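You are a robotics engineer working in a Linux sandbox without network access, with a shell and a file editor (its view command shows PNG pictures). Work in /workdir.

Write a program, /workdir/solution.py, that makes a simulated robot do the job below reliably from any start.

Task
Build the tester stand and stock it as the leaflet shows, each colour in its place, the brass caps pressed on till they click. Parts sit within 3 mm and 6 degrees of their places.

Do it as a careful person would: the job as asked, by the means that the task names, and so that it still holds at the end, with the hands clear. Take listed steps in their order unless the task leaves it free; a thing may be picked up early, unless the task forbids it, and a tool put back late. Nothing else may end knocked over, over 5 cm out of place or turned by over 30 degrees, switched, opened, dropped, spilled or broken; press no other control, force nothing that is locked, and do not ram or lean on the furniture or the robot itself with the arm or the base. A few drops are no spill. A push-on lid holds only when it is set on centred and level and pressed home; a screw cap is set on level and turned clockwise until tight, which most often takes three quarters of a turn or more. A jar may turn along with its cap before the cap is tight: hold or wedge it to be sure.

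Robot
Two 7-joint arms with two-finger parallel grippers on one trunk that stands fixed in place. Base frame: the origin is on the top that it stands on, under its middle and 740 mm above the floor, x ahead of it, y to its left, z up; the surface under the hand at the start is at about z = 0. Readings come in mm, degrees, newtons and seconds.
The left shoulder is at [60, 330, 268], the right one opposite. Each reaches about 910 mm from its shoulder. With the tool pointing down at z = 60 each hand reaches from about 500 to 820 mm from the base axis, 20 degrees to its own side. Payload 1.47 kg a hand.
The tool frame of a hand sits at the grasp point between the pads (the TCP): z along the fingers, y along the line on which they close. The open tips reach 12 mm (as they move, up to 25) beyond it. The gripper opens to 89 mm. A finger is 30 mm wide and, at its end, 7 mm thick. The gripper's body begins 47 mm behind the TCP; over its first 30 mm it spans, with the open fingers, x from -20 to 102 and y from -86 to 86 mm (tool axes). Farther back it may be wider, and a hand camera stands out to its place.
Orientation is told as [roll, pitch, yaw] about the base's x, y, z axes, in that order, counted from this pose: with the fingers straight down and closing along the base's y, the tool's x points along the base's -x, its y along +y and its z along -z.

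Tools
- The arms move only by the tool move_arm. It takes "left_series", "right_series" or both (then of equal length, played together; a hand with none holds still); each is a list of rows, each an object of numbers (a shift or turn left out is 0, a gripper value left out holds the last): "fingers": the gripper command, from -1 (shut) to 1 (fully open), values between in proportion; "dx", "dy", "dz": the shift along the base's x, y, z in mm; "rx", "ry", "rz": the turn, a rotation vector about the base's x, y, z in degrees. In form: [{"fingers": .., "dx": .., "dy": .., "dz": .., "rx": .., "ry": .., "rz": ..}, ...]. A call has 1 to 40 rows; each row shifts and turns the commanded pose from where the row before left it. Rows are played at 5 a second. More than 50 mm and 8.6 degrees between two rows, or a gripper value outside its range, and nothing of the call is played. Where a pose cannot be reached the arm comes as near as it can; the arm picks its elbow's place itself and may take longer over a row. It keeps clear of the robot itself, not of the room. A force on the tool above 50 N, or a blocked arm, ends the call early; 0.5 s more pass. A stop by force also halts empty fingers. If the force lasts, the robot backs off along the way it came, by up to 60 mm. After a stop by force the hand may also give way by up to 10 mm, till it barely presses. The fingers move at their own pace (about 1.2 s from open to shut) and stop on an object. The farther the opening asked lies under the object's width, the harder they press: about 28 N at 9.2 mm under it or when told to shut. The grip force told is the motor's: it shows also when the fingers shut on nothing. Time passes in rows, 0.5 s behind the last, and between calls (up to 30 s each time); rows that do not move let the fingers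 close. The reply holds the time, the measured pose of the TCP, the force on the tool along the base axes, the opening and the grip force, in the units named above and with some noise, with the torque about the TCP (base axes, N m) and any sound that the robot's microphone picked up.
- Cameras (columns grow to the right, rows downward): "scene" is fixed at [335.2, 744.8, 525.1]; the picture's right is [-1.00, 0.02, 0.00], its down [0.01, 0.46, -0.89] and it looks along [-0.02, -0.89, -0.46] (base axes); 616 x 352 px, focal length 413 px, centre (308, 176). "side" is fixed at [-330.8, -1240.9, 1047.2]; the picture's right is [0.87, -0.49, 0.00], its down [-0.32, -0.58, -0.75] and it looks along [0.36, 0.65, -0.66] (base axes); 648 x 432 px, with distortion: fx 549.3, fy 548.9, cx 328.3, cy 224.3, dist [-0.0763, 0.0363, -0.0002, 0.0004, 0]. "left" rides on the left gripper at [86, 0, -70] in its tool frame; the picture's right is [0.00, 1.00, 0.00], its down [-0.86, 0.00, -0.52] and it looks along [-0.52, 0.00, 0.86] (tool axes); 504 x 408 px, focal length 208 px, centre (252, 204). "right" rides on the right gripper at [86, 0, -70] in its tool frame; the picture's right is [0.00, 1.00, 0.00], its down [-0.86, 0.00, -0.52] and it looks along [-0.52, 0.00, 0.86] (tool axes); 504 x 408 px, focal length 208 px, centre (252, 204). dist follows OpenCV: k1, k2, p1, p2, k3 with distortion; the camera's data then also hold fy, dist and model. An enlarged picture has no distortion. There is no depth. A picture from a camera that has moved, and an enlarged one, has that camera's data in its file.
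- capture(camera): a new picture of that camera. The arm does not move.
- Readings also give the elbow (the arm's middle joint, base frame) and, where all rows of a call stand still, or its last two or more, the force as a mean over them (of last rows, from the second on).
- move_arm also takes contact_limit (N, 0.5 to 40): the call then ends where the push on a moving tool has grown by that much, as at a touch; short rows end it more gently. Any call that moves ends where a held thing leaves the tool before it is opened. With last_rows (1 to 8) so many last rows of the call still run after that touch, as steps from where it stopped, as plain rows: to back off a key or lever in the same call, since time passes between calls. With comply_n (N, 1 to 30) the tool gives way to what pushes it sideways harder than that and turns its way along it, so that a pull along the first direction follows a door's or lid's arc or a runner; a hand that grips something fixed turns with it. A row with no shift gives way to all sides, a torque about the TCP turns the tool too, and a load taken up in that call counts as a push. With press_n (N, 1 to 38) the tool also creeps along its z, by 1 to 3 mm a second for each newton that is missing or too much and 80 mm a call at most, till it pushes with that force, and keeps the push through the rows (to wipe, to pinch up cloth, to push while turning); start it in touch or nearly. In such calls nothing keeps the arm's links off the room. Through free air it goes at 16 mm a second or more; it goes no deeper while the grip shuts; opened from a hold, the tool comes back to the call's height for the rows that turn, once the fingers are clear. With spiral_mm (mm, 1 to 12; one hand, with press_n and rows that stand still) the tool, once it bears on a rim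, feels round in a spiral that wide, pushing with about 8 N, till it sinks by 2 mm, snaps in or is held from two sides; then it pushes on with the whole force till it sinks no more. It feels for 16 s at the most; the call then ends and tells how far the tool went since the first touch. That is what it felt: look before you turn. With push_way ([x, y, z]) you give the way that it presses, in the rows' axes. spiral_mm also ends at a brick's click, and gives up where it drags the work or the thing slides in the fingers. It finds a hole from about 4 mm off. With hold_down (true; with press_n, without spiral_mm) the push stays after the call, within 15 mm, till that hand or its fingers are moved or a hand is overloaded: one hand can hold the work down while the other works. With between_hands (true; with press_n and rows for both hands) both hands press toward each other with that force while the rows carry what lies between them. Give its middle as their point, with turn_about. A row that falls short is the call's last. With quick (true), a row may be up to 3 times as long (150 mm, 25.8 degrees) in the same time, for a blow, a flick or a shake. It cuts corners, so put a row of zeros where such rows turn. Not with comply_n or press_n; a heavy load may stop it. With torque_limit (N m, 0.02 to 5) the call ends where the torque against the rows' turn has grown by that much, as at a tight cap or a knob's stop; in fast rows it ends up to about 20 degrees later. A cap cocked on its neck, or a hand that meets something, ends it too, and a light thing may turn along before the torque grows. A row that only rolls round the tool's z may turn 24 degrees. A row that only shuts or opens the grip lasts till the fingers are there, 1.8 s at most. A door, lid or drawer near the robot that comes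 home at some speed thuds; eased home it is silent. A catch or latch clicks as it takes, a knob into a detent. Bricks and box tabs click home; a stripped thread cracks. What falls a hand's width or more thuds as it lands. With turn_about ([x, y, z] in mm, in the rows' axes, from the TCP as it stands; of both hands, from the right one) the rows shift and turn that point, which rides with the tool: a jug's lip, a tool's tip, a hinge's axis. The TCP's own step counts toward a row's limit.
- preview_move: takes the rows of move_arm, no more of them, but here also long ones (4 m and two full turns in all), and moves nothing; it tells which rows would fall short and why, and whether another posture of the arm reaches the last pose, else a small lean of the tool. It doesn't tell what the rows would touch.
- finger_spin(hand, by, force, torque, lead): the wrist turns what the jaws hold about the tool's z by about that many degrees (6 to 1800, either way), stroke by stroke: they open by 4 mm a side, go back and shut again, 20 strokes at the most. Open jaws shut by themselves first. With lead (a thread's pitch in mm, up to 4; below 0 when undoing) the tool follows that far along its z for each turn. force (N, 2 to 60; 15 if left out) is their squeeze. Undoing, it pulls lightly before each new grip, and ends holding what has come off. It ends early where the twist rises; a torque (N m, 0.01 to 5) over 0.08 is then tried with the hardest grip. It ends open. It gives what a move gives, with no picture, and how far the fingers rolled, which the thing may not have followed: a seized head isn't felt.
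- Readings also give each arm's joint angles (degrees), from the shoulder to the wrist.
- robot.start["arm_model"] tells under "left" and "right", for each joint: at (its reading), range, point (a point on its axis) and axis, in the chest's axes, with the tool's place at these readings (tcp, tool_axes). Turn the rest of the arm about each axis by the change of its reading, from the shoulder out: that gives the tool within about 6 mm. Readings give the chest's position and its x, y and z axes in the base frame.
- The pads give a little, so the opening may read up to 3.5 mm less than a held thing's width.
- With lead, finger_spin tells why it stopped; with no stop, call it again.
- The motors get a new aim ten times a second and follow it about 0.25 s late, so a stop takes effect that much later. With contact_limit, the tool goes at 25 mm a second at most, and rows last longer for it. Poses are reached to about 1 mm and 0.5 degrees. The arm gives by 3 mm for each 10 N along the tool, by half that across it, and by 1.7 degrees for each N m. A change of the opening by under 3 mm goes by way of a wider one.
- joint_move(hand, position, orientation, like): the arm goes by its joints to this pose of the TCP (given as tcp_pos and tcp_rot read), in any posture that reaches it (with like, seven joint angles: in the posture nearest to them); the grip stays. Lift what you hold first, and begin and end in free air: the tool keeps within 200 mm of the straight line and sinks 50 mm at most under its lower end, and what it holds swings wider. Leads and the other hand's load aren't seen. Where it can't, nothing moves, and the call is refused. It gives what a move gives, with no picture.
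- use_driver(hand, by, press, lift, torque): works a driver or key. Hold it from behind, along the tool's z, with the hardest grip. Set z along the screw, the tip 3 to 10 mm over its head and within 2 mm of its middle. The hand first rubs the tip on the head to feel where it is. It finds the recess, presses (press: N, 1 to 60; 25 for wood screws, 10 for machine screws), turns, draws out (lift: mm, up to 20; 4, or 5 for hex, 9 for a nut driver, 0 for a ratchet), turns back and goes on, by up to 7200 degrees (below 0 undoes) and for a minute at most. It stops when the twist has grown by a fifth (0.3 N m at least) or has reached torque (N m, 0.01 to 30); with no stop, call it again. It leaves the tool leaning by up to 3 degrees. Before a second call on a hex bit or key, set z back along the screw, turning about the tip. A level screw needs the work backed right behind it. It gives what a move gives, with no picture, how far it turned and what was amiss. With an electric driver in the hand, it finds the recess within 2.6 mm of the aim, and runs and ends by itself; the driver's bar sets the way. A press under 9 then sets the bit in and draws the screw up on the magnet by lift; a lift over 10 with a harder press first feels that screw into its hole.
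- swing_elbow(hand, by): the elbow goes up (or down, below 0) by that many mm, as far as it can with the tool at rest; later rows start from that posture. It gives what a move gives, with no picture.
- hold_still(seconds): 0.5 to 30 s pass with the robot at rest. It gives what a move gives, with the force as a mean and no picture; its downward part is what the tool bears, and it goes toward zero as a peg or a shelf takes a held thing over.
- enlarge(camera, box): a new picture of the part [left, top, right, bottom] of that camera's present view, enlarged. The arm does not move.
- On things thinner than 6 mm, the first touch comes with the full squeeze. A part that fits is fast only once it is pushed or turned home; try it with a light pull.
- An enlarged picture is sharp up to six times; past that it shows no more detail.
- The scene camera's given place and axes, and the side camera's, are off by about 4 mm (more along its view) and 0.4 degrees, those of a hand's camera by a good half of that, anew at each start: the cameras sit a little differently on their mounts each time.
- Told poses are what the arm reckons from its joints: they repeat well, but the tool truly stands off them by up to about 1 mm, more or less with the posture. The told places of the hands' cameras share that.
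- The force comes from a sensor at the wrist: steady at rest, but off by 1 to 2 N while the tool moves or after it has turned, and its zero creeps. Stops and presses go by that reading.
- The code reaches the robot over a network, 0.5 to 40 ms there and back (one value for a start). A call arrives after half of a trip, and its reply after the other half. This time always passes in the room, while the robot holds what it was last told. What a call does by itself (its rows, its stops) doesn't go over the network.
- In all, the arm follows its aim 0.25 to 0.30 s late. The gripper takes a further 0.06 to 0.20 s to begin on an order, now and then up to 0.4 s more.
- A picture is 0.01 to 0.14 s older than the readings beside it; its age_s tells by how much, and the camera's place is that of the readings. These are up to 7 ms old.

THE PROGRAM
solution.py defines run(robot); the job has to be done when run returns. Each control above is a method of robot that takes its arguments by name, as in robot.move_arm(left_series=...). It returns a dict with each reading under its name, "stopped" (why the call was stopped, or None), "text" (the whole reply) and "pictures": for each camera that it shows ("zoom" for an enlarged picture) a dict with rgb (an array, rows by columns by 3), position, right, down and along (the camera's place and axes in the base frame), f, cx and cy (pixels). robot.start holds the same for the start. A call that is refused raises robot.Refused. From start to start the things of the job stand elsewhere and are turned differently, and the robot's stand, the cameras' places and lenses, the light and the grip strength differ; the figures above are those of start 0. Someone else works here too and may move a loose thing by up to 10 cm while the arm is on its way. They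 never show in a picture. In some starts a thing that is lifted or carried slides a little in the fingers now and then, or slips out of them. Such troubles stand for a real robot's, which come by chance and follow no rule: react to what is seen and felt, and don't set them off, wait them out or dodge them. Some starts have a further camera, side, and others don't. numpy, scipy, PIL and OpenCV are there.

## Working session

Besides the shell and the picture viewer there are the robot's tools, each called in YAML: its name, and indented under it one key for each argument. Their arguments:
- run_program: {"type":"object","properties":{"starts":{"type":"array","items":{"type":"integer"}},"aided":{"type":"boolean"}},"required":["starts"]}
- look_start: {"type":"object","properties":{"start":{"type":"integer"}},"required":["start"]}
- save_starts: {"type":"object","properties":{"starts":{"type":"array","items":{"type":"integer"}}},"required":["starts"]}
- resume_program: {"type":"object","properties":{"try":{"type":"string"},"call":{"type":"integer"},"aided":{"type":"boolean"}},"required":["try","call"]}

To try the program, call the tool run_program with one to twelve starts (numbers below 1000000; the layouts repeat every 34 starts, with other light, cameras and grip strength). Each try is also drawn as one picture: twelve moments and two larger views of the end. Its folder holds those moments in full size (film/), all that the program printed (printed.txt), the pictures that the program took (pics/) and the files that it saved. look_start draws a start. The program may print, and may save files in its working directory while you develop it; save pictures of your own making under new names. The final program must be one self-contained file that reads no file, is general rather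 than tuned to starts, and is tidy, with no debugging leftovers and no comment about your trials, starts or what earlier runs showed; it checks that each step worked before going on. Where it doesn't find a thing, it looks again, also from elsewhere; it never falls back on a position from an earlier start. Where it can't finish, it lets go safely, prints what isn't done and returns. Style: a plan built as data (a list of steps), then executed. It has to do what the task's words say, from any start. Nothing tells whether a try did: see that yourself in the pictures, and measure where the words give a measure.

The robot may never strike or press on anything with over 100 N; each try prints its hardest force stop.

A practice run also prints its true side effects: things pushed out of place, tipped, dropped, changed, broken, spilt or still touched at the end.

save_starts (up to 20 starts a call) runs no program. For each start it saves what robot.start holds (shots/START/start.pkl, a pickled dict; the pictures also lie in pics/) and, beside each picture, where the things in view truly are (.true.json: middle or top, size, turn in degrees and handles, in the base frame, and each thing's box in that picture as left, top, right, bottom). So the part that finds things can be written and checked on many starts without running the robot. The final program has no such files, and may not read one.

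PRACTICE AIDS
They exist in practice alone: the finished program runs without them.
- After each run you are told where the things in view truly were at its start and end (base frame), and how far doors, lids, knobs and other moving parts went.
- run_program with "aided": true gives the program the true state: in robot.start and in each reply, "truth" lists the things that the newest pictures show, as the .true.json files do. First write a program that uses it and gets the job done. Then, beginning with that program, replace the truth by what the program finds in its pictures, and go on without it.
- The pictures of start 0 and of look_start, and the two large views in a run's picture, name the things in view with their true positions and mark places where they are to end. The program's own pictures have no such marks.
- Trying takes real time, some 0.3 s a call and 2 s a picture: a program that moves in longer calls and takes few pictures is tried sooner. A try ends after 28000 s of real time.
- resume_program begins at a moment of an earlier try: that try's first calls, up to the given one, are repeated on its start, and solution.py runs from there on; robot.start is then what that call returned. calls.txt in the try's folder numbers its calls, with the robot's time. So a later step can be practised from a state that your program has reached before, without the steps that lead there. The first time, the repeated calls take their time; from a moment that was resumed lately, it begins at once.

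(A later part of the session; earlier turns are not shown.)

```bash
cd /workdir && cat src/d_vision.py
```

```text
# ---------------------------------------------------------------- seeing

# For each tint: its hue, how far that may be off, and the saturation from which it counts.
TINTS = {"purple": (269, 27, 0.2), "pink": (344, 17, 0.22), "green": (124, 42, 0.18),
         "yellow": (44, 10, 0.55), "brass": (43, 10, 0.62), "wood": (33, 13, 0.3), "brown": (22, 16, 0.3)}
OPPONENT = np.array([[0.33, 0.34, 0.33], [0.8, -0.8, 0], [0.35, 0.35, -0.7]], np.float32)
DEPTH_CELL = 3


def colour_cast(pictures):
    """The colour that grey things have in these pictures."""
    pixels = np.vstack([p[::4, ::4].reshape(-1, 3) for p in pictures]).astype(np.float32) + 1
    pixels = pixels[(pixels.min(1) > 0.72 * pixels.max(1)) & (pixels.min(1) > 45) & (pixels.max(1) < 245)]
    return np.median(pixels / pixels.mean(1, keepdims=True), 0) if len(pixels) > 100 else np.ones(3, np.float32)


class View:
    """A picture from an arm's camera, with the parts of the robot that are in its way."""

    def __init__(self, picture, arm, blinds):
        self.arm, self.told, self.blinds = arm, arm.tool @ MOUNT, blinds
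        self.load = arm.load.solids() if arm.load else []
        self.f, self.centre = picture["f"], np.array([picture["cx"], picture["cy"]]) - 0.5
        self.rgb = np.asarray(picture["rgb"])
        self.size = np.array(self.rgb.shape[1::-1])
        self.maps = {}

    def camera(self):
        return self.told @ self.arm.mount

    def pixels(self, points):
        """Where points given in the camera's frame appear."""
        return self.centre + self.f * points[..., :2] / np.maximum(points[..., 2:], 1.0)

    def rays(self, pixels):
        return np.concatenate([(pixels - self.centre) / self.f, np.ones(pixels.shape[:-1] + (1,))], -1)

    def smooth(self):
        if "smooth" not in self.maps:
            self.maps["smooth"] = cv2.GaussianBlur(self.rgb.astype(np.float32), (0, 0), 0.7) @ OPPONENT.T
        return self.maps["smooth"]

    def grain(self, blur):
        """For each pixel, the doubled direction of the edges near it; near 1 long on a clear edge."""
        if blur not in self.maps:
            image = cv2.GaussianBlur(self.smooth(), (0, 0), 0.45 * blur)
            dx, dy = (cv2.Sobel(image, -1, *order) * (np.hypot(0.9, 0.45 * blur) / 3.2)
                      for order in ((1, 0), (0, 1)))
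            xx, yy, xy = ((a * b).sum(-1) for a, b in ((dx, dx), (dy, dy), (dx, dy)))
            power = xx + yy + (0.16 * image[..., 0] + 4) ** 2
            self.maps[blur] = cv2.GaussianBlur(np.dstack([(xx - yy) / power, 2 * xy / power]), (0, 0), 0.5 * blur)
        return self.maps[blur]

    def tint(self, name):
        """How well each pixel matches a tint, from 0 to 1."""
        if "hsv" not in self.maps:
            balanced = cv2.GaussianBlur(self.rgb.astype(np.float32), (0, 0), 0.8) / self.arm.cast
            self.maps["hsv"] = cv2.split(cv2.cvtColor(balanced.astype(np.float32), cv2.COLOR_RGB2HSV))
        if name not in self.maps:
            hue, saturation, value = self.maps["hsv"]
            light = value / np.percentile(value[::8, ::8], 70)
            if name == "dark":
                self.maps[name] = ramp(light, 0.6, 0.35)
            else:
                middle, width, least = TINTS[name]
                off = np.abs((hue - middle + 180) % 360 - 180)
                self.maps[name] = (ramp(off, 1.4 * width, 0.7 * width) * ramp(value, 14, 28)
                                   * ramp(saturation, least - 0.1, least + 0.08)
                                   * (ramp(light, 0.9, 0.7) if name == "brown" else 1))
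        return self.maps[name]

    def depths(self, solids):
        """How far the camera sees in each cell of its picture before one of the solids."""
        cells = np.ceil(self.size / DEPTH_CELL).astype(int)
        rays = self.rays(np.dstack(np.meshgrid(*map(np.arange, cells))) * DEPTH_CELL + 1.0)
        depth = np.full(cells[::-1], 1e4, np.float32)
        for solid in placed(inverse(self.camera()), solids):
            corners = apply(solid.pose, solid.half * lattice(*[(-1, 1)] * 3))
            if corners[:, 2].max() > 10:
                spots = self.pixels(corners) / DEPTH_CELL
                (u0, v0), (u1, v1) = np.clip([spots.min(0) - 1, spots.max(0) + 2], 0, cells).astype(int)
                if u1 > u0 and v1 > v0:
                    depth[v0:v1, u0:u1] = np.minimum(depth[v0:v1, u0:u1], entry(np.zeros(3), rays[v0:v1, u0:u1], solid))
        return depth


class Sight:
    """A view of one thing among the solids that may hide it."""

    def __init__(self, view, solids=()):
        if "blinds" not in view.maps:
            view.maps["blinds"] = cv2.erode(view.depths(view.blinds), np.ones((3, 3), np.uint8))
        self.view, self.depth = view, np.minimum(view.maps["blinds"], view.depths(solids))

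    def scale(self, T):
        """The size of a pixel at this pose."""
        return np.linalg.norm(T[:3, 3] - self.view.told[:3, 3]) / self.view.f

    def spots(self, points):
        """The pixels of points in the camera's frame, and which of them are in plain view."""
        pixels = self.view.pixels(points)
        inside = np.clip(pixels, 2, self.view.size - 3)
        u, v = np.moveaxis((inside + 0.5).astype(int), -1, 0)
        seen = ((pixels[..., 0] == inside[..., 0]) & (pixels[..., 1] == inside[..., 1]) & (points[..., 2] > 20)
                & (points[..., 2] < self.depth[v // DEPTH_CELL, u // DEPTH_CELL] + 3))
        return (v, u), seen

    def edge_votes(self, kind, poses, coarse):
        """For each pose, the summed likeness of its outline to the picture, and the count."""
        local = inverse(self.view.camera()) @ poses
        eyes = -np.einsum("nji,nj->ni", local[:, :3, :3], local[:, :3, 3])
        skip = max(1, len(kind.edges) // (70 if len(poses) > 1500 else 160))
        points, ways, facing = kind.outline(eyes, skip)
        points, ways = apply(local, points), ways @ np.swapaxes(local[:, :3, :3], 1, 2)
        at, seen = self.spots(points)
        seen &= facing
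        du, dv = (ways[..., k] * points[..., 2] - ways[..., 2] * points[..., k] for k in (0, 1))
        distance = np.median(np.linalg.norm(local[:, :3, 3], axis=1))
        grain = self.view.grain(2 ** int(np.clip(np.round(np.log2(coarse * self.view.f / distance)), 0, 4)))[at]
        likeness = (grain[..., 0] * (dv ** 2 - du ** 2) - grain[..., 1] * 2 * du * dv) / (du ** 2 + dv ** 2 + 1e-6)
        return np.array([(likeness * seen).sum(1), seen.sum(1)]) * skip

    def paint_votes(self, samples, tint, poses):
        local = inverse(self.view.camera()) @ poses
        points, normals = apply(local, samples[:, 0]), samples[:, 1] @ np.swapaxes(local[:, :3, :3], 1, 2)
        at, seen = self.spots(points)
        weight = seen * ramp(-(normals * unit(points)).sum(-1), 0.1, 0.5)
        return np.array([(self.view.tint(tint)[at] * weight).sum(1), weight.sum(1)])

    def matches(self, kind, T, reach):
        """For each visible edge sample: its place, the way across it, and the nearest edges."""
        camera = self.view.camera()
        local = inverse(camera) @ T
        eye = inverse(local)[:3, 3]
        points, ways, facing = (a[0] for a in kind.outline(eye[None]))
        rays = points - eye
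        length = np.linalg.norm(rays, axis=1)
        for solid in kind.solids:
            facing = facing & (entry(eye, rays, solid, 0.5) > 1 - 3 / length)
        points, ways = apply(local, points), ways @ local[:3, :3].T
        across = np.cross(unit(points), ways)
        slant = np.linalg.norm(across, axis=1)
        keep = facing & self.spots(points)[1] & (slant > 0.15)
        points, ways, across = points[keep], ways[keep] / slant[keep, None], unit(across[keep])
        if not len(points):
            return None
        pixel = np.median(points[:, 2]) / self.view.f
        step = max(0.7 * pixel, reach / 30)
        offsets = span(reach + 3 * step, step)
        image = self.view.smooth()
        profile = 0
        for along in span(max(1.5 * pixel, 0.8), max(0.75 * pixel, 0.4)):
            line = (points + along * ways)[:, None] + offsets[:, None] * across[:, None]
            profile = profile + cv2.remap(image, self.view.pixels(line).astype(np.float32), None,
                                          cv2.INTER_LINEAR, borderMode=cv2.BORDER_REPLICATE) / 5
        rise = np.linalg.norm(profile[:, 2:] - profile[:, :-2], axis=-1)
        before, here, after = rise[:, :-2], rise[:, 1:-1], rise[:, 2:]
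        contrast = here / (0.045 * profile[:, 2:-2, 0] + 2.5)
        strength = np.where((here > before) & (here >= after), contrast ** 2 / (contrast ** 2 + 1), 0)
        places = offsets[2:-2] + step * np.clip((after - before) / (2 * (2 * here - before - after) + 1e-6), -0.5, 0.5)
        best = np.argsort(-strength / (1 + (places / reach) ** 2), axis=1)[:, :4]
        places, strength = (np.take_along_axis(a, best, 1) for a in (places, strength))
        return Matches(apply(camera, points), across @ camera[:3, :3].T, places, strength,
                       slant[keep], np.full(len(points), pixel))


Matches = namedtuple("Matches", "points across places strength slant pixel")
Fit = namedtuple("Fit", "pose edges paint count")


def paint_share(thing, poses, sights):
    """How well the colours at each pose are those of the thing."""
    total, count = np.stack([
        sum(s.paint_votes(samples, thing.colour if tint == "own" else tint, poses) for s in sights)
        for tint, samples in thing.kind.paint.items()], 1)
    weight = np.minimum(count, 2) + 0.1
    return np.prod(((total + 0.02) / (count + 1)) ** (weight / weight.sum(0)), 0)


def likeness(thing, poses, sights, coarse):
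    out = []
    for part in np.array_split(poses, len(poses) // 4000 + 1):
        total, count = sum(s.edge_votes(thing.kind, part, coarse) for s in sights)
        out.append(total / (count + 0.15 * len(thing.kind.edges)) + 0.4 * paint_share(thing, part, sights))
    return np.concatenate(out)


def moved(poses, frames, twists):
    """Each pose moved by a twist along the axes of its frame."""
    return twisted(frames, twists) @ np.linalg.inv(frames) @ poses


def central(kind, poses, axes=None):
    """Frames at the middle of the part, with the given axes or those of the table."""
    frames = np.tile(pose(axes=axes), (len(poses), 1, 1))
    frames[:, :3, 3] = apply(poses, kind.middle[None])[:, 0]
    return frames


def distinct(kind, poses, scores, apart, most):
    """The best poses, leaving out those that nearly repeat a better one."""
    order = np.argsort(-scores)[:60 * most]
    reach = np.abs(kind.corners - kind.middle).max(0)
    axes = poses[order, :3, :3]
    first = axes[:, :, 0] * (not kind.round)
    marks = np.hstack([apply(poses[order], kind.middle[None])[:, 0], axes[:, :, 2] * reach[2] * 0.7,
                       first * reach[0] * 0.7 if len(kind.turns) == 1 else first * first[:, :1] * reach[0] * 0.5])
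    kept, free = [], np.ones(len(order), bool)
    while free.any() and len(kept) < most:
        k = np.argmax(free)
        kept.append(order[k])
        free &= np.linalg.norm(marks - marks[k], axis=1) > apart
    return poses[kept]


def narrow(thing, poses, sights, coarse, sigma, axes, random, most=24):
    """Anneals a cloud of poses toward those that look most like the thing."""
    kind = thing.kind
    while True:
        best = distinct(kind, poses, likeness(thing, poses, sights, coarse), 1.5 * coarse, most)
        if coarse < 1.3:
            return best
        spread = np.minimum(sigma, np.repeat([0.7 * coarse, np.degrees(0.9 * coarse / kind.radius)], 3))
        poses = np.repeat(best, 40, 0)
        twists = random.normal(size=(len(poses), 6)) * spread
        twists[::40] = 0
        poses = moved(poses, central(kind, poses, axes), twists)
        coarse, most = coarse / 1.6, max(8, int(most / 1.4))


def levers(frame, found):
    """How far each matched sample moves across its edge with each twist of the frame."""
    across = found.across @ frame[:3, :3]
    return np.hstack([across, np.radians(np.cross(apply(inverse(frame), found.points), across))])


def twist_between(frame, start, end):
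    change = inverse(frame) @ end @ inverse(start) @ frame
    return np.r_[change[:3, 3], rotvec(change)]


MOUNT_SIGMA = np.array([2.5, 2.5, 2.5, 0.3, 0.3, 0.3])

# A thing's pose starts at `pose` and is held near `expected` by `sigma`, along the axes of `frame`.
Prior = namedtuple("Prior", "thing pose sights expected frame sigma")


def refine(priors, arms=()):
    """Pulls the outlines of things onto the edges seen; also solves for these arms' camera mounts."""
    stiffness = np.concatenate([p.sigma for p in priors] + [MOUNT_SIGMA] * len(arms)) ** -2.0
    poses = [p.pose for p in priors]
    for blur in (1.6, 1.0, 0.6, 0.4)[int(priors[0].sigma[:3].max() < 1.5):]:
        found = [(p, s.view, s.matches(p.thing.kind, T, 3 * blur * max(1, s.scale(T))))
                 for p, T in zip(priors, poses) for s in p.sights]
        found = [item for item in found if item[2]]
        if not found:
            return [Fit(T, 0.0, 0.0, 0) for T in poses]
        slopes = np.vstack([np.hstack([levers(p.frame, f) * (p is owner) for p in priors]
                                      + [levers(view.camera(), f) * -int(arm is view.arm) for arm in arms])
                            for owner, view, f in found])
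        places, strength, slant, pixel = (np.concatenate([getattr(f, name) for *_, f in found])
                                          for name in ("places", "strength", "slant", "pixel"))
        width = blur * np.maximum(1, 1.3 * pixel)[:, None]
        trust = 0.25 * slant / np.maximum(0.3, 0.6 * pixel) ** 2
        offset = np.concatenate([twist_between(p.frame, p.expected, T) for p, T in zip(priors, poses)]
                                + [twist_between(np.eye(4), np.eye(4), arm.mount) for arm in arms])
        step = np.zeros(len(stiffness))
        for _ in range(5):
            pull = strength * np.exp(-0.5 * ((places - (slopes @ step)[:, None]) / width) ** 2)
            weight = pull / (pull.sum(1, keepdims=True) + 0.25) * trust[:, None]
            step = np.linalg.solve((slopes.T * weight.sum(1)) @ slopes + np.diag(stiffness),
                                   slopes.T @ (weight * places).sum(1) - stiffness * offset)
        twists = step.reshape(-1, 6)
        poses = [moved(T, p.frame, twist)[0] for p, T, twist in zip(priors, poses, twists)]
        for arm, twist in zip(arms, twists[len(priors):]):
            arm.mount = twisted(arm.mount, twist)[0]
    near = (strength * np.exp(-0.5 * ((places - (slopes @ step)[:, None]) / (1.3 * width)) ** 2)).max(1)
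    shares = [slant * np.concatenate([np.full(len(f.points), p is owner) for owner, _, f in found]) for p in priors]
    return [Fit(T, near @ share / (share.sum() + 5), paint_share(p.thing, T[None], p.sights)[0], share.sum())
            for p, T, share in zip(priors, poses, shares)]


def lowest(kind, poses):
    return apply(poses, kind.corners)[..., 2].min(-1)


def guesses(thing, sights, rest, floors, count, random):
    """Poses that lay a level edge of the thing on an edge that is seen beside its colour."""
    kind, spots = thing.kind, []
    for sight in sights:
        view, camera = sight.view, sight.view.camera()
        tint = np.max([view.tint(thing.colour if name == "own" else name) for name in kind.paint
                       if name != "dark"], 0)
        grain = view.grain(1)
        v, u = np.nonzero((cv2.dilate(cv2.blur(tint, (2, 2)), np.ones((5, 5))) > 0.55)
                          & (np.hypot(grain[..., 0], grain[..., 1]) > 0.3))
        normal = np.arctan2(grain[v, u, 1], grain[v, u, 0]) / 2
        pixels = np.c_[u, v]
        rays = [view.rays(p) @ camera[:3, :3].T for p in (pixels, pixels + np.c_[-np.sin(normal), np.cos(normal)])]
        depth = sight.depth[v // DEPTH_CELL, u // DEPTH_CELL]
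        found = np.hstack([np.tile(camera[:3, 3], (len(u), 1)), rays[0], np.cross(*rays), depth[:, None]])
        spots.append(found[(rays[0][:, 2] < -0.2) & (camera[2, 3] + depth * rays[0][:, 2] < max(floors) + 8)])
    spots = np.vstack(spots)
    if not len(spots):
        return np.zeros((0, 4, 4))
    tries = 4 * count
    poses = np.tile(rest, (tries, 1, 1))
    if kind.grips:
        lean = random.normal(size=(tries, 3)) * [1, 1, 0] * min(30, 600 / kind.radius if not kind.round else 30)
        poses = twisted(np.eye(4), np.c_[0 * lean, lean * (random.random((tries, 1)) < 0.3)]) @ poses
    poses[:, 2, 3] = random.choice(floors, tries) - lowest(kind, poses)
    edges = np.array([*kind.edges, *(((r, 0, z), UP, UP, UP) for r, z, _, _ in kind.flanks)])
    edge = edges[random.integers(len(edges), size=tries)] @ np.swapaxes(poses[:, :3, :3], 1, 2)
    level = np.flatnonzero((np.abs(edge[:, 1, 2]) < 0.25) & (edge[:, 2:, 2].max(1) > -0.1))[:count]
    poses, edge = poses[level], edge[level]
    eye, ray, normal = np.swapaxes(spots[random.integers(len(spots), size=len(poses)), :9].reshape(-1, 3, 3), 0, 1)
    target = eye + ray * ((edge[:, 0, 2] + poses[:, 2, 3] - eye[:, 2]) / ray[:, 2])[:, None]
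    yaw = heading(normal.T) + random.choice((-90, 90), len(poses)) - heading(edge[:, 1].T)
    spin = twisted(np.eye(4), np.outer(yaw, [0, 0, 0, 0, 0, 1]))
    poses = spin @ poses
    poses[:, :2, 3] = (target - (spin[:, :3, :3] @ edge[:, 0, :, None])[..., 0])[:, :2]
    return poses
```

```bash
cd /workdir && cat src/e_motion.py src/f_finding.py
```

```text
# ---------------------------------------------------------------- moving

CRUISE = 120.0
UNSEEN_TOP = 245.0
UNSEEN = block((500, 1800, UNSEEN_TOP), (550, 0, UNSEEN_TOP / 2))


def fences(right, left):
    """Solids that keep the elbows out of the room beside the table's ends, which is not seen."""
    return [block((600, 600, 2000), (-130, y, 0)) for y in (min(right, -520) - 300, max(left, 520) + 300)]


class Setback(Exception):
    """A step did not work out and has to be planned afresh."""


class Arm:
    """One arm: its readings, its commanded pose, its camera's error and what it holds."""

    def __init__(self, hand):
        self.hand = hand
        self.mount, self.cast = np.eye(4), np.ones(3)
        self.aim = self.wide = self.load = self.hold = self.gripped = None

    def read(self, reply):
        def value(name):
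            return np.array(reply[f"{self.hand}_{name}"], float)

        attitude = Rotation.from_euler("xyz", value("tcp_rot"), degrees=True).as_matrix()
        self.tool = pose(value("tcp_pos"), attitude) @ DOWN
        self.joints, self.force = value("joint angles"), value("force")
        self.width, self.squeeze = float(value("width")), float(value("grasp_force"))
        if self.aim is None or max(gap(self.aim, self.tool)) > 2.5:
            self.aim = self.tool
        if self.load:
            self.load.pose = self.tool @ self.hold

    def check_load(self):
        """The jaws shut further when their load slips out."""
        if self.load and self.width < self.gripped - 2.5:
            thing, self.load = self.load, None
            thing.pose = None
            raise Setback(f"the {thing} slipped out of the fingers")

    def body(self):
        """Balls that fill the hand and its load, in the tool frame."""
        balls = hand_balls(self.width)
        return np.vstack([balls, carried(self.hold, self.load.kind.balls)]) if self.load else balls

    def limbs(self):
        return np.vstack(link_balls(self.hand, link_poses(self.hand, self.joints)))

    def balls(self):
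        return np.vstack([self.limbs(), carried(self.tool, self.body())])


class Mover:
    """Moves the two arms among the things that are known to stand on the table."""

    def __init__(self, robot):
        self.robot = robot
        self.arms = {hand: Arm(hand) for hand in HANDS}
        self.things, self.keep_out = [], []
        self.random = np.random.default_rng(0)
        self.read(robot.start)

    def read(self, reply):
        for arm in self.arms.values():
            arm.read(reply)
        for arm in self.arms.values():
            arm.check_load()
        return reply

    def other(self, arm):
        return self.arms[HANDS[arm.hand == HANDS[0]]]

    def resting(self, *but):
        """The things with a known place on the table."""
        held = [arm.load for arm in self.arms.values()]
        return [thing for thing in self.things if thing.pose is not None and thing not in (*but, *held)]

    def solids(self, *but):
        return [solid for thing in self.resting(*but) for solid in thing.solids()]

    def arm_room(self, arm, joints, body, solids, others=None):
        """Room that the links have to spare in each posture: to things, mast, arm and other arm."""
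        links = link_poses(arm.hand, joints)
        limbs, tool = link_balls(arm.hand, links), carried(links[-1], body)
        moving = np.concatenate(limbs[1:], -2)
        far_end = np.concatenate([moving, tool], -2)
        others = self.other(arm).balls() if others is None else others
        return np.stack([room(moving, solids + self.keep_out + [TABLE, WALL]) - 20, room(moving, MAST) - 25,
                         self_room(limbs, tool) - 32, ball_room(far_end, others) - 35], -1)

    def leeway(self, arm, joints, floor):
        """Each kind of room that an arm on its way has to spare, for each posture."""
        body, solids = arm.body(), self.solids()
        tool = carried(link_poses(arm.hand, joints)[-1], body)
        return np.c_[self.arm_room(arm, joints, body, solids),
                     room(tool, solids + self.keep_out + MAST + [WALL]) - 30,
                     (tool[..., 2] - tool[..., 3]).min(-1) - floor]

    def open_way(self, arm, a, b, spare, floor):
        """Whether the joints can go straight from a to b; `spare` is the leeway at both ends."""
        count = int(np.clip(np.abs((b - a) * [1, 1, 1, 0.8, 0.5, 0.5, 0.3]).sum() / 3, 3, 60))
        joints = np.linspace(a, b, count + 1)
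        path = link_poses(arm.hand, joints)[-1][:, :3, 3]
        bulge = np.linalg.norm(path - np.linspace(path[0], path[-1], count + 1), axis=1).max()
        if bulge > 150 or path[:, 2].min() < min(path[0, 2], path[-1, 2]) - 35:
            return False
        from_ends = np.abs(joints[:, None] - [a, b]).max(-1)
        needed = np.minimum(np.min(spare + from_ends[..., None] / 4, 1), 0) - 2
        return all((self.leeway(arm, joints[part], floor) >= needed[part]).all()
                   for part in (slice(2, None, 4), np.arange(count + 1) % 4 != 2))

    def nearest_posture(self, arm, tool, like):
        joints = postures(arm.hand, tool, 2.0)
        return joints[np.argmin(((joints - like) ** 2).sum(1))] if len(joints) else None

    def stopovers(self, arm, goal, count):
        """Postures that a way round things may lead through."""
        out, line = [PARKED], np.linspace(arm.joints, goal, 5)
        tools = link_poses(arm.hand, line)[-1]
        tools[:, :3, 3] = np.linspace(tools[0, :3, 3], tools[-1, :3, 3], 5)
        for tool, like in zip(tools, line):
            out += [self.nearest_posture(arm, shift(z=lift) @ tool, like) for lift in (20, 60, 110, 170, 260)]
        out = [joints for joints in out if joints is not None]
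        pairs = np.array(out + [arm.joints, goal])[self.random.integers(len(out) + 2, size=(2, count))]
        share = self.random.random((count, 1))
        scatter = self.random.normal(size=(count, 7)) * self.random.uniform(0, 40, (count, 1))
        mixed = pairs[0] * share + pairs[1] * (1 - share) + scatter
        return np.vstack([out, mixed[joint_slack(mixed) > 4]])

    def route(self, arm, goal, floor):
        """The postures along a short free way to the goal; a load is carried as low as may be."""
        nodes = np.array([arm.joints, goal])
        spare = self.leeway(arm, nodes, floor)
        tested = {}
        for count, ceiling in ((0, 0), (40, 130), (150, 220), (400, np.inf)):
            if count:
                extra = self.stopovers(arm, goal, count)
                leeway = self.leeway(arm, extra, floor)
                clear = leeway.min(1) > 0
                nodes, spare = np.vstack([nodes, extra[clear]]), np.vstack([spare, leeway[clear]])
            change = np.abs(nodes[:, None] - nodes)
            excess = np.maximum(spare[:, -1] - spare[:2, -1].max(), 0) * bool(arm.load)
            cost = 45 + change.max(-1) + change[..., :6].sum(-1) / 2 + excess
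            cost[(change[..., :6].max(-1) > 110) | (excess > ceiling)] = np.inf
            for _ in range(count + 2):
                for pair, free in tested.items():
                    if not free:
                        cost[pair] = cost[pair[::-1]] = np.inf
                before = dijkstra(cost, indices=0, return_predecessors=True)[1]
                if before[1] < 0:
                    break
                chain = [1]
                while chain[0]:
                    chain.insert(0, before[chain[0]])
                for a, b in zip(chain, chain[1:]):
                    if (a, b) not in tested:
                        tested[a, b] = self.open_way(arm, nodes[a], nodes[b], spare[[a, b]], floor)
                    if not tested[a, b]:
                        break
                else:
                    return nodes[chain[1:]]
        raise Setback(f"no free way for the {arm.hand} arm")

    def joint_move(self, arm, tool, like):
        """Moves by the joints; tells whether the robot took the order."""
        attitude = Rotation.from_matrix((tool @ DOWN)[:3, :3]).as_euler("xyz", degrees=True)
        try:
            reply = self.robot.joint_move(hand=arm.hand, position=tool[:3, 3].tolist(),
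                                          orientation=attitude.tolist(), like=like.tolist())
        except self.robot.Refused:
            return False
        arm.aim = tool
        if self.read(reply)["stopped"]:
            raise Setback(f"the {arm.hand} arm was stopped on its way")
        return True

    def swing(self, arm, joints, splits=2):
        if not self.joint_move(arm, link_poses(arm.hand, joints)[-1], joints):
            if not splits:
                raise Setback(f"the {arm.hand} arm refused a move")
            self.swing(arm, (arm.joints + joints) / 2, splits - 1)
            self.swing(arm, joints, splits - 1)

    def travel(self, arm, goal, floor=CRUISE):
        """Takes the arm to a posture, with hand and load above the loose things."""
        if np.abs(arm.joints - goal).max() > 1:
            for joints in self.route(arm, goal, floor):
                self.swing(arm, joints)

    def park(self, arm, floor=CRUISE):
        if np.abs(arm.joints - PARKED).max() > 12:
            self.travel(arm, PARKED, floor)

    def play(self, arm, steps, width=None, **options):
        """Plays steps (shift, rotation vector); the jaws set out for `width` with the first."""
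        rows = [dict(zip(("dx", "dy", "dz", "rx", "ry", "rz"), map(float, step))) for step in steps]
        if width is not None:
            rows[0]["fingers"] = float(np.clip(2 * width / OPEN - 1, -1, 1))
        for step in steps:
            arm.aim = pose(arm.aim[:3, 3] + step[:3], (turn(*step[3:]) @ arm.aim)[:3, :3])
        reply = self.read(self.robot.move_arm(**{f"{arm.hand}_series": rows}, **options))
        if reply["stopped"] or "press_n" in options:
            arm.aim = arm.tool
        return reply

    def glide(self, arm, tool, stride=30.0, **options):
        """Takes the tool straight to a pose; tells whether it got there without a stop."""
        change = np.r_[tool[:3, 3] - arm.aim[:3, 3], rotvec(tool @ inverse(arm.aim))]
        count = max(np.linalg.norm(change[:3]) / stride, np.linalg.norm(change[3:]) / 6, 1)
        count = min(int(np.ceil(count)), 40)
        return not self.play(arm, [change / count] * count, **options)["stopped"]

    def climb(self, arm, strides, **options):
        """Moves the tool up, or down, by each of the strides."""
        return self.play(arm, np.outer(strides, [0, 0, 1, 0, 0, 0]), **options)

    def push(self, arm, force, rows):
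        """Presses straight down and gives way to the sides."""
        return self.play(arm, np.zeros((rows, 6)), press_n=force, comply_n=2, push_way=[0, 0, -1])

    def wiggle(self, arm, radius):
        """Goes once round a small circle while pressing lightly down."""
        circle = radius * spokes(8)
        shifts = np.diff(np.vstack([0 * UP, circle, circle[0], 0 * UP]), axis=0)
        self.play(arm, np.c_[shifts, 0 * shifts], press_n=3, push_way=[0, 0, -1])

    def ease(self, arm):
        """Ends a push, which has left the commanded pose below the true one."""
        if not self.joint_move(arm, arm.tool, arm.joints):
            self.climb(arm, [0.8 * max(arm.force[2], 0)])
        arm.aim = arm.tool

    def jaws(self, arm, width):
        self.play(arm, np.zeros((1, 6)), width)

    def hover_height(self, arm, tool):
        """How far above this pose the hand and its load are clear of everything."""
        lifts = np.arange(0, 300, 10.0)
        balls = carried(np.array([shift(z=lift) @ tool for lift in lifts]), arm.body())
        clear = (room(balls, self.solids()) > 33) & ((balls[..., 2] - balls[..., 3]).min(1) > CRUISE + 3)
        return lifts[np.argmax(clear) if clear.any() else -1]

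    def hover(self, arm, tool, like):
        """Takes the arm to a place above a pose of the tool, in a posture near `like`."""
        joints = self.nearest_posture(arm, shift(z=self.hover_height(arm, tool)) @ tool, like)
        if joints is None:
            raise Setback(f"out of the {arm.hand} arm's reach")
        self.travel(arm, joints)

    def rise(self, arm):
        """Lifts the hand straight up till it is free to travel, gently at first."""
        height = self.hover_height(arm, arm.tool)
        if height:
            strides = np.diff(np.minimum(np.cumsum([0, 4, 8, 12, 16] + [25] * 12), height))
            self.climb(arm, strides[strides > 0])


# ---------------------------------------------------------------- finding

# How far a pose is expected to be off (shift, then turn), for each way that a thing is kept.
FLAT = np.array([6, 6, 1, 0.2, 0.2, 4.0])
LOOSE = np.array([6, 6, 3, 4, 4, 6.0])
STANDING = np.array([6, 6, 0.5, 0.15, 0.15, 6])
SEATED = np.array([0.7, 0.7, 0.5, 0.2, 0.2, 2])
GRIPPED = np.array([0.5, 0.7, 0.5, 0.3, 0.25, 0.6])
SLID = np.array([3, 0.7, 6, 0.3, 0.6, 0.6])
SLIPPED = np.array([4, 0.7, 5, 0.7, 6, 1.5])
FLOORS = (0, 0, 9, 9, 26)
STAND_LEVELS = (10, 18, 26, 26, 38, 50, 70, 90)


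def merit(fit):
    return fit.edges * ramp(fit.paint, -0.1, 0.3) + 0.4 * fit.paint


def convincing(fit):
    return fit is not None and fit.edges > 0.27 and fit.paint > 0.15 and merit(fit) > 0.45


def refuted(fit):
    """Whether the views show the fit's place well, and nothing like the thing there."""
    return fit.count > 40 and not convincing(fit) and (fit.edges < 0.3 or fit.paint < 0.1)


def likeliest(fits):
    """The first of the fits, unless a later and odder one is clearly better."""
    return fits[np.argmax([merit(fit) - 0.05 * k for k, fit in enumerate(fits)])]


def stood(kind, T):
    """The pose in which the thing would stand upright on the floor nearest to its foot."""
    floor = min(FLOORS, key=lambda z: abs(z - T[2, 3]))
    return pose([*apply(T, kind.middle)[:2], floor]) @ turn(z=heading(T[:3, 0])) @ pose(-kind.middle * [1, 1, 0])


def station(x, y, z, yaw):
    """The tool's pose when its camera looks straight down from this point."""
    return shift(x, y, z) @ turn(z=yaw) @ turn(y=CAMERA_TILT) @ DOWN @ shift(*-MOUNT[:3, 3])


class Finder(Mover):
    """Keeps the poses of the things up to date with the hand cameras."""

    def __init__(self, robot):
        super().__init__(robot)
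        for arm in self.arms.values():
            arm.wide = robot.capture(camera=arm.hand)["pictures"][arm.hand]

    def look(self, arm, points=None, box=None):
        """A picture from the arm's camera, enlarged to a box or round some points."""
        if points is not None:
            box = self.box_round(arm, points)
        reply = self.robot.enlarge(camera=arm.hand, box=box) if box else self.robot.capture(camera=arm.hand)
        balls = np.vstack([arm.limbs(), self.other(arm).balls()])
        blinds = placed(arm.tool, hand_solids(arm.width)) + MAST + [block([1.8 * r] * 3, at) for *at, r in balls]
        return View(reply["pictures"]["zoom" if box else arm.hand], arm, blinds)

    def box_round(self, arm, points):
        wide = View(arm.wide, arm, [])
        pixels = np.clip(wide.pixels(apply(inverse(wide.camera()), points)), 0, wide.size)
        low, high = pixels.min(0) - 12, pixels.max(0) + 12
        size = wide.size * np.clip(((high - low) / wide.size).max(), 0.2, 1)
        corner = np.clip((low + high - size) / 2, 0, wide.size - size)
        return np.r_[corner, corner + size].round().astype(int).tolist()

    def sights(self, thing, views):
        solids = self.solids(thing)
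        return [Sight(view, solids + ([] if thing is view.arm.load else view.load)) for view in views]

    def hovering(self, thing, poses):
        """How far each pose is from resting on something: afloat, or sunk into it."""
        kind = thing.kind
        probes = carried(poses, np.vstack([np.c_[kind.corners, np.zeros(len(kind.corners))],
                                           np.r_[kind.middle, 0.9 * kind.solids[0].half.min()]]))
        cores = [solid for other in self.resting(thing) for solid in placed(other.pose, other.kind.core)]
        return np.maximum(room(probes, self.solids(thing) + [TABLE], 12.0), -room(probes, cores + [TABLE], 0.0))

    def candidates(self, thing, sights, rest, floors):
        """Fits of the thing anywhere in sight, lying about as `rest` says on one of the floors."""
        kind = thing.kind
        large = kind.radius > 100
        poses = guesses(thing, sights, rest, floors, 12000 if large else 6000, self.random)
        poses = poses[self.hovering(thing, poses) < (9.5 if large else 4)] if len(poses) else poses
        sigma = np.array([50, 50, 2, 30, 30, 30.0]) if kind.grips else FLAT * [8, 8, 1, 1, 1, 8]
        for T in narrow(thing, poses, sights, 7 if large else 4, sigma, None, self.random)[:3] if len(poses) else ():
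            fit, = refine([Prior(thing, T, sights, T, central(kind, T[None])[0], sigma)])
            yield fit._replace(edges=fit.edges - 0.02 * max(self.hovering(thing, fit.pose[None])[0] - 3, 0))

    def search(self, thing, views, places):
        """The best fit of the thing at one of its usual places, or else anywhere in the views."""
        kind, sights = thing.kind, self.sights(thing, views)
        taken = [other.middle() for other in self.resting(thing) if other.kind.grips]
        fits = [self.fit(thing, sights, T, LOOSE / 3) for T in places
                if all(np.linalg.norm(apply(T, kind.middle) - at) > 15 for at in taken)]
        lays = [(rest, FLOORS if kind.grips else FLOORS[:1]) for rest in (kind.rests * 5)[:5]]
        lays += [(rest, STAND_LEVELS) for rest in kind.rests * 2 if kind.grips]
        for rest, floors in lays:
            if any(fit.edges > 0.45 and merit(fit) > 0.75
                   and min(angle(fit.pose[2, :3], r[2, :3]) for r in kind.rests) < 8 for fit in fits):
                break
            fits += self.candidates(thing, sights, rest, floors)
        return max(fits, key=merit, default=None)

    def fit(self, thing, sights, expected, sigma, frame=None):
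        """The best fit of the thing near the expected pose; `sigma` goes by the axes of `frame`."""
        frame = central(thing.kind, expected[None])[0] if frame is None else frame
        starts = [expected]
        if sigma[:3].max() > 1.5:
            cloud = moved(expected, frame, self.random.normal(size=(600, 6)) * sigma * 0.8)
            starts += [*narrow(thing, cloud, sights, 2.0, sigma, frame[:3, :3], self.random, 8)[:2]]
        fits = [refine([Prior(thing, T, sights, expected, frame, sigma)])[0] for T in starts]
        return max(fits, key=lambda f: merit(f) - 0.004 * np.sum((twist_between(frame, expected, f.pose) / sigma) ** 2))

    def settle(self, thing, T):
        """Notes a thing's new pose; what it holds goes along."""
        for rider in self.things:
            if rider.holder is thing and rider.pose is not None:
                self.settle(rider, T @ inverse(thing.pose) @ rider.pose)
        thing.pose = T

    def near_fit(self, thing, views):
        """The best fit of a thing near its last pose."""
        kind, T, sights = thing.kind, thing.pose, self.sights(thing, views)
        if not kind.grips:
            return self.fit(thing, sights, stood(kind, T), FLAT)
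        fit = self.fit(thing, sights, T, LOOSE)
        if thing.holder:
            return likeliest([self.fit(thing, sights, T, SEATED), fit])
        if thing.upright():
            return likeliest([self.fit(thing, sights, stood(kind, fit.pose), STANDING), fit])
        return max(fit, self.fit(thing, sights, fit.pose @ kind.flip, LOOSE / 3), key=merit)

    def track(self, thing, views):
        """Updates the pose of a thing that should be in the views; tells whether it is."""
        fit = self.near_fit(thing, views)
        if convincing(fit):
            self.settle(thing, fit.pose)
        return convincing(fit)

    def follow(self, thing, views):
        """Tracks a thing in the newest view, and in all of them if it has not moved meanwhile."""
        before = thing.middle()
        if not self.track(thing, views[-1:]):
            return False
        return np.linalg.norm(thing.middle() - before) > 6 or self.track(thing, views)

    def track_load(self, arm, views):
        """Updates how the load sits in the fingers; tells whether it may be taken to sit so."""
        thing, sights = arm.load, self.sights(arm.load, views)
        pads = arm.tool @ shift(z=12)
        fit = likeliest([self.fit(thing, sights, thing.pose, sigma, pads) for sigma in (GRIPPED, SLID, SLIPPED)])
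        if not convincing(fit):
            fit = likeliest([fit, self.fit(thing, sights, thing.pose, SLIPPED * [2, 1, 2, 1, 3, 1], pads)])
        if convincing(fit):
            thing.pose, arm.hold = fit.pose, inverse(arm.tool) @ fit.pose
        return not refuted(fit)

    def go_and_look(self, arm, tool, floor=CRUISE, **where):
        """A view from this pose of the tool, or None if the arm cannot go there."""
        joints = postures(arm.hand, tool)
        joints = joints[self.leeway(arm, joints, floor).min(1) > 0] if len(joints) else joints
        if not len(joints):
            return None
        try:
            self.travel(arm, joints[np.argmin(strain(arm.hand, joints) + np.abs(joints - arm.joints).max(1) / 200)], floor)
        except Setback:
            return None
        return self.look(arm, **where)

    def sweep(self, floor, varied):
        """Views of the whole table from above, by both arms; if varied, from new places."""
        views = []
        for arm in self.arms.values():
            self.park(self.other(arm), floor)
            width, height = arm.wide["rgb"].shape[1::-1]
            box = [width // 6, 0, width - width // 6, height * 2 // 3]
            for y, yaw in ((520, 90), (270, 90), (400, -90), (130, -90)):
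                x, y, z, yaw = [330, y, 470, yaw] + varied * self.random.uniform(-1, 1, 4) * [110, 110, 30, 60]
                side = SIDE[arm.hand]
                views.append(self.go_and_look(arm, station(x, y * side, z, yaw * side), floor, box=box))
        return [view for view in views if view]

    def circle(self, arm, thing, zoom=None):
        """Close views of a thing from all round, enlarged to show `zoom` mm about it."""
        self.park(self.other(arm))
        views, middle = [], thing.middle()
        points = zoom and middle + zoom * lattice((-1, 1), (-1, 1), (0, 0.5))
        for yaw in (-135, -45, 45, 135):
            tools = [pose(middle) @ turn(z=yaw) @ shift(-40, 0, height) @ DOWN for height in (170, 230, 290)]
            views += itertools.islice(filter(None, (self.go_and_look(arm, T, points=points) for T in tools)), 1)
        return views

    def calibrate(self, things, views):
        """Finds how the cameras sit on their mounts from several views of flat things."""
        things = [thing for thing in things if thing.pose is not None]
        for _ in range(2 if things else 0):
            level = [stood(thing.kind, thing.pose) for thing in things]
            priors = [Prior(t, T, self.sights(t, views), T, T, FLAT * [1, 1, 0.3, 0.3, 0.3, 1]) for t, T in zip(things, level)]
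            for thing, fit in zip(things, refine(priors, list(self.arms.values()))):
                self.settle(thing, fit.pose)

    def read_leaflet(self, leaflet, views):
        """The colours of the four columns, from left to right, or None if they are not clear."""
        sights = self.sights(leaflet, views)
        votes = np.zeros((len(DISCS), len(COLOURS)))
        for k, disc in enumerate(DISCS):
            spots = [(disc + PAGE[:3, :3] @ (x, y, 0), PAGE[:3, 2]) for x, y in lattice(span(4, 2), span(4, 2))]
            for j, colour in enumerate(COLOURS):
                total, count = sum(s.paint_votes(np.array(spots), colour, leaflet.pose[None]) for s in sights)
                votes[k, j] = total[0] / (count[0] + 1)
        orders = sorted(itertools.permutations(range(len(COLOURS))), key=lambda o: -votes[range(len(o)), o].sum())
        lead = np.diff([votes[range(len(o)), o].sum() for o in orders[1::-1]])[0]
        return [COLOURS[j] for j in orders[0]] if lead > 0.3 else None
```

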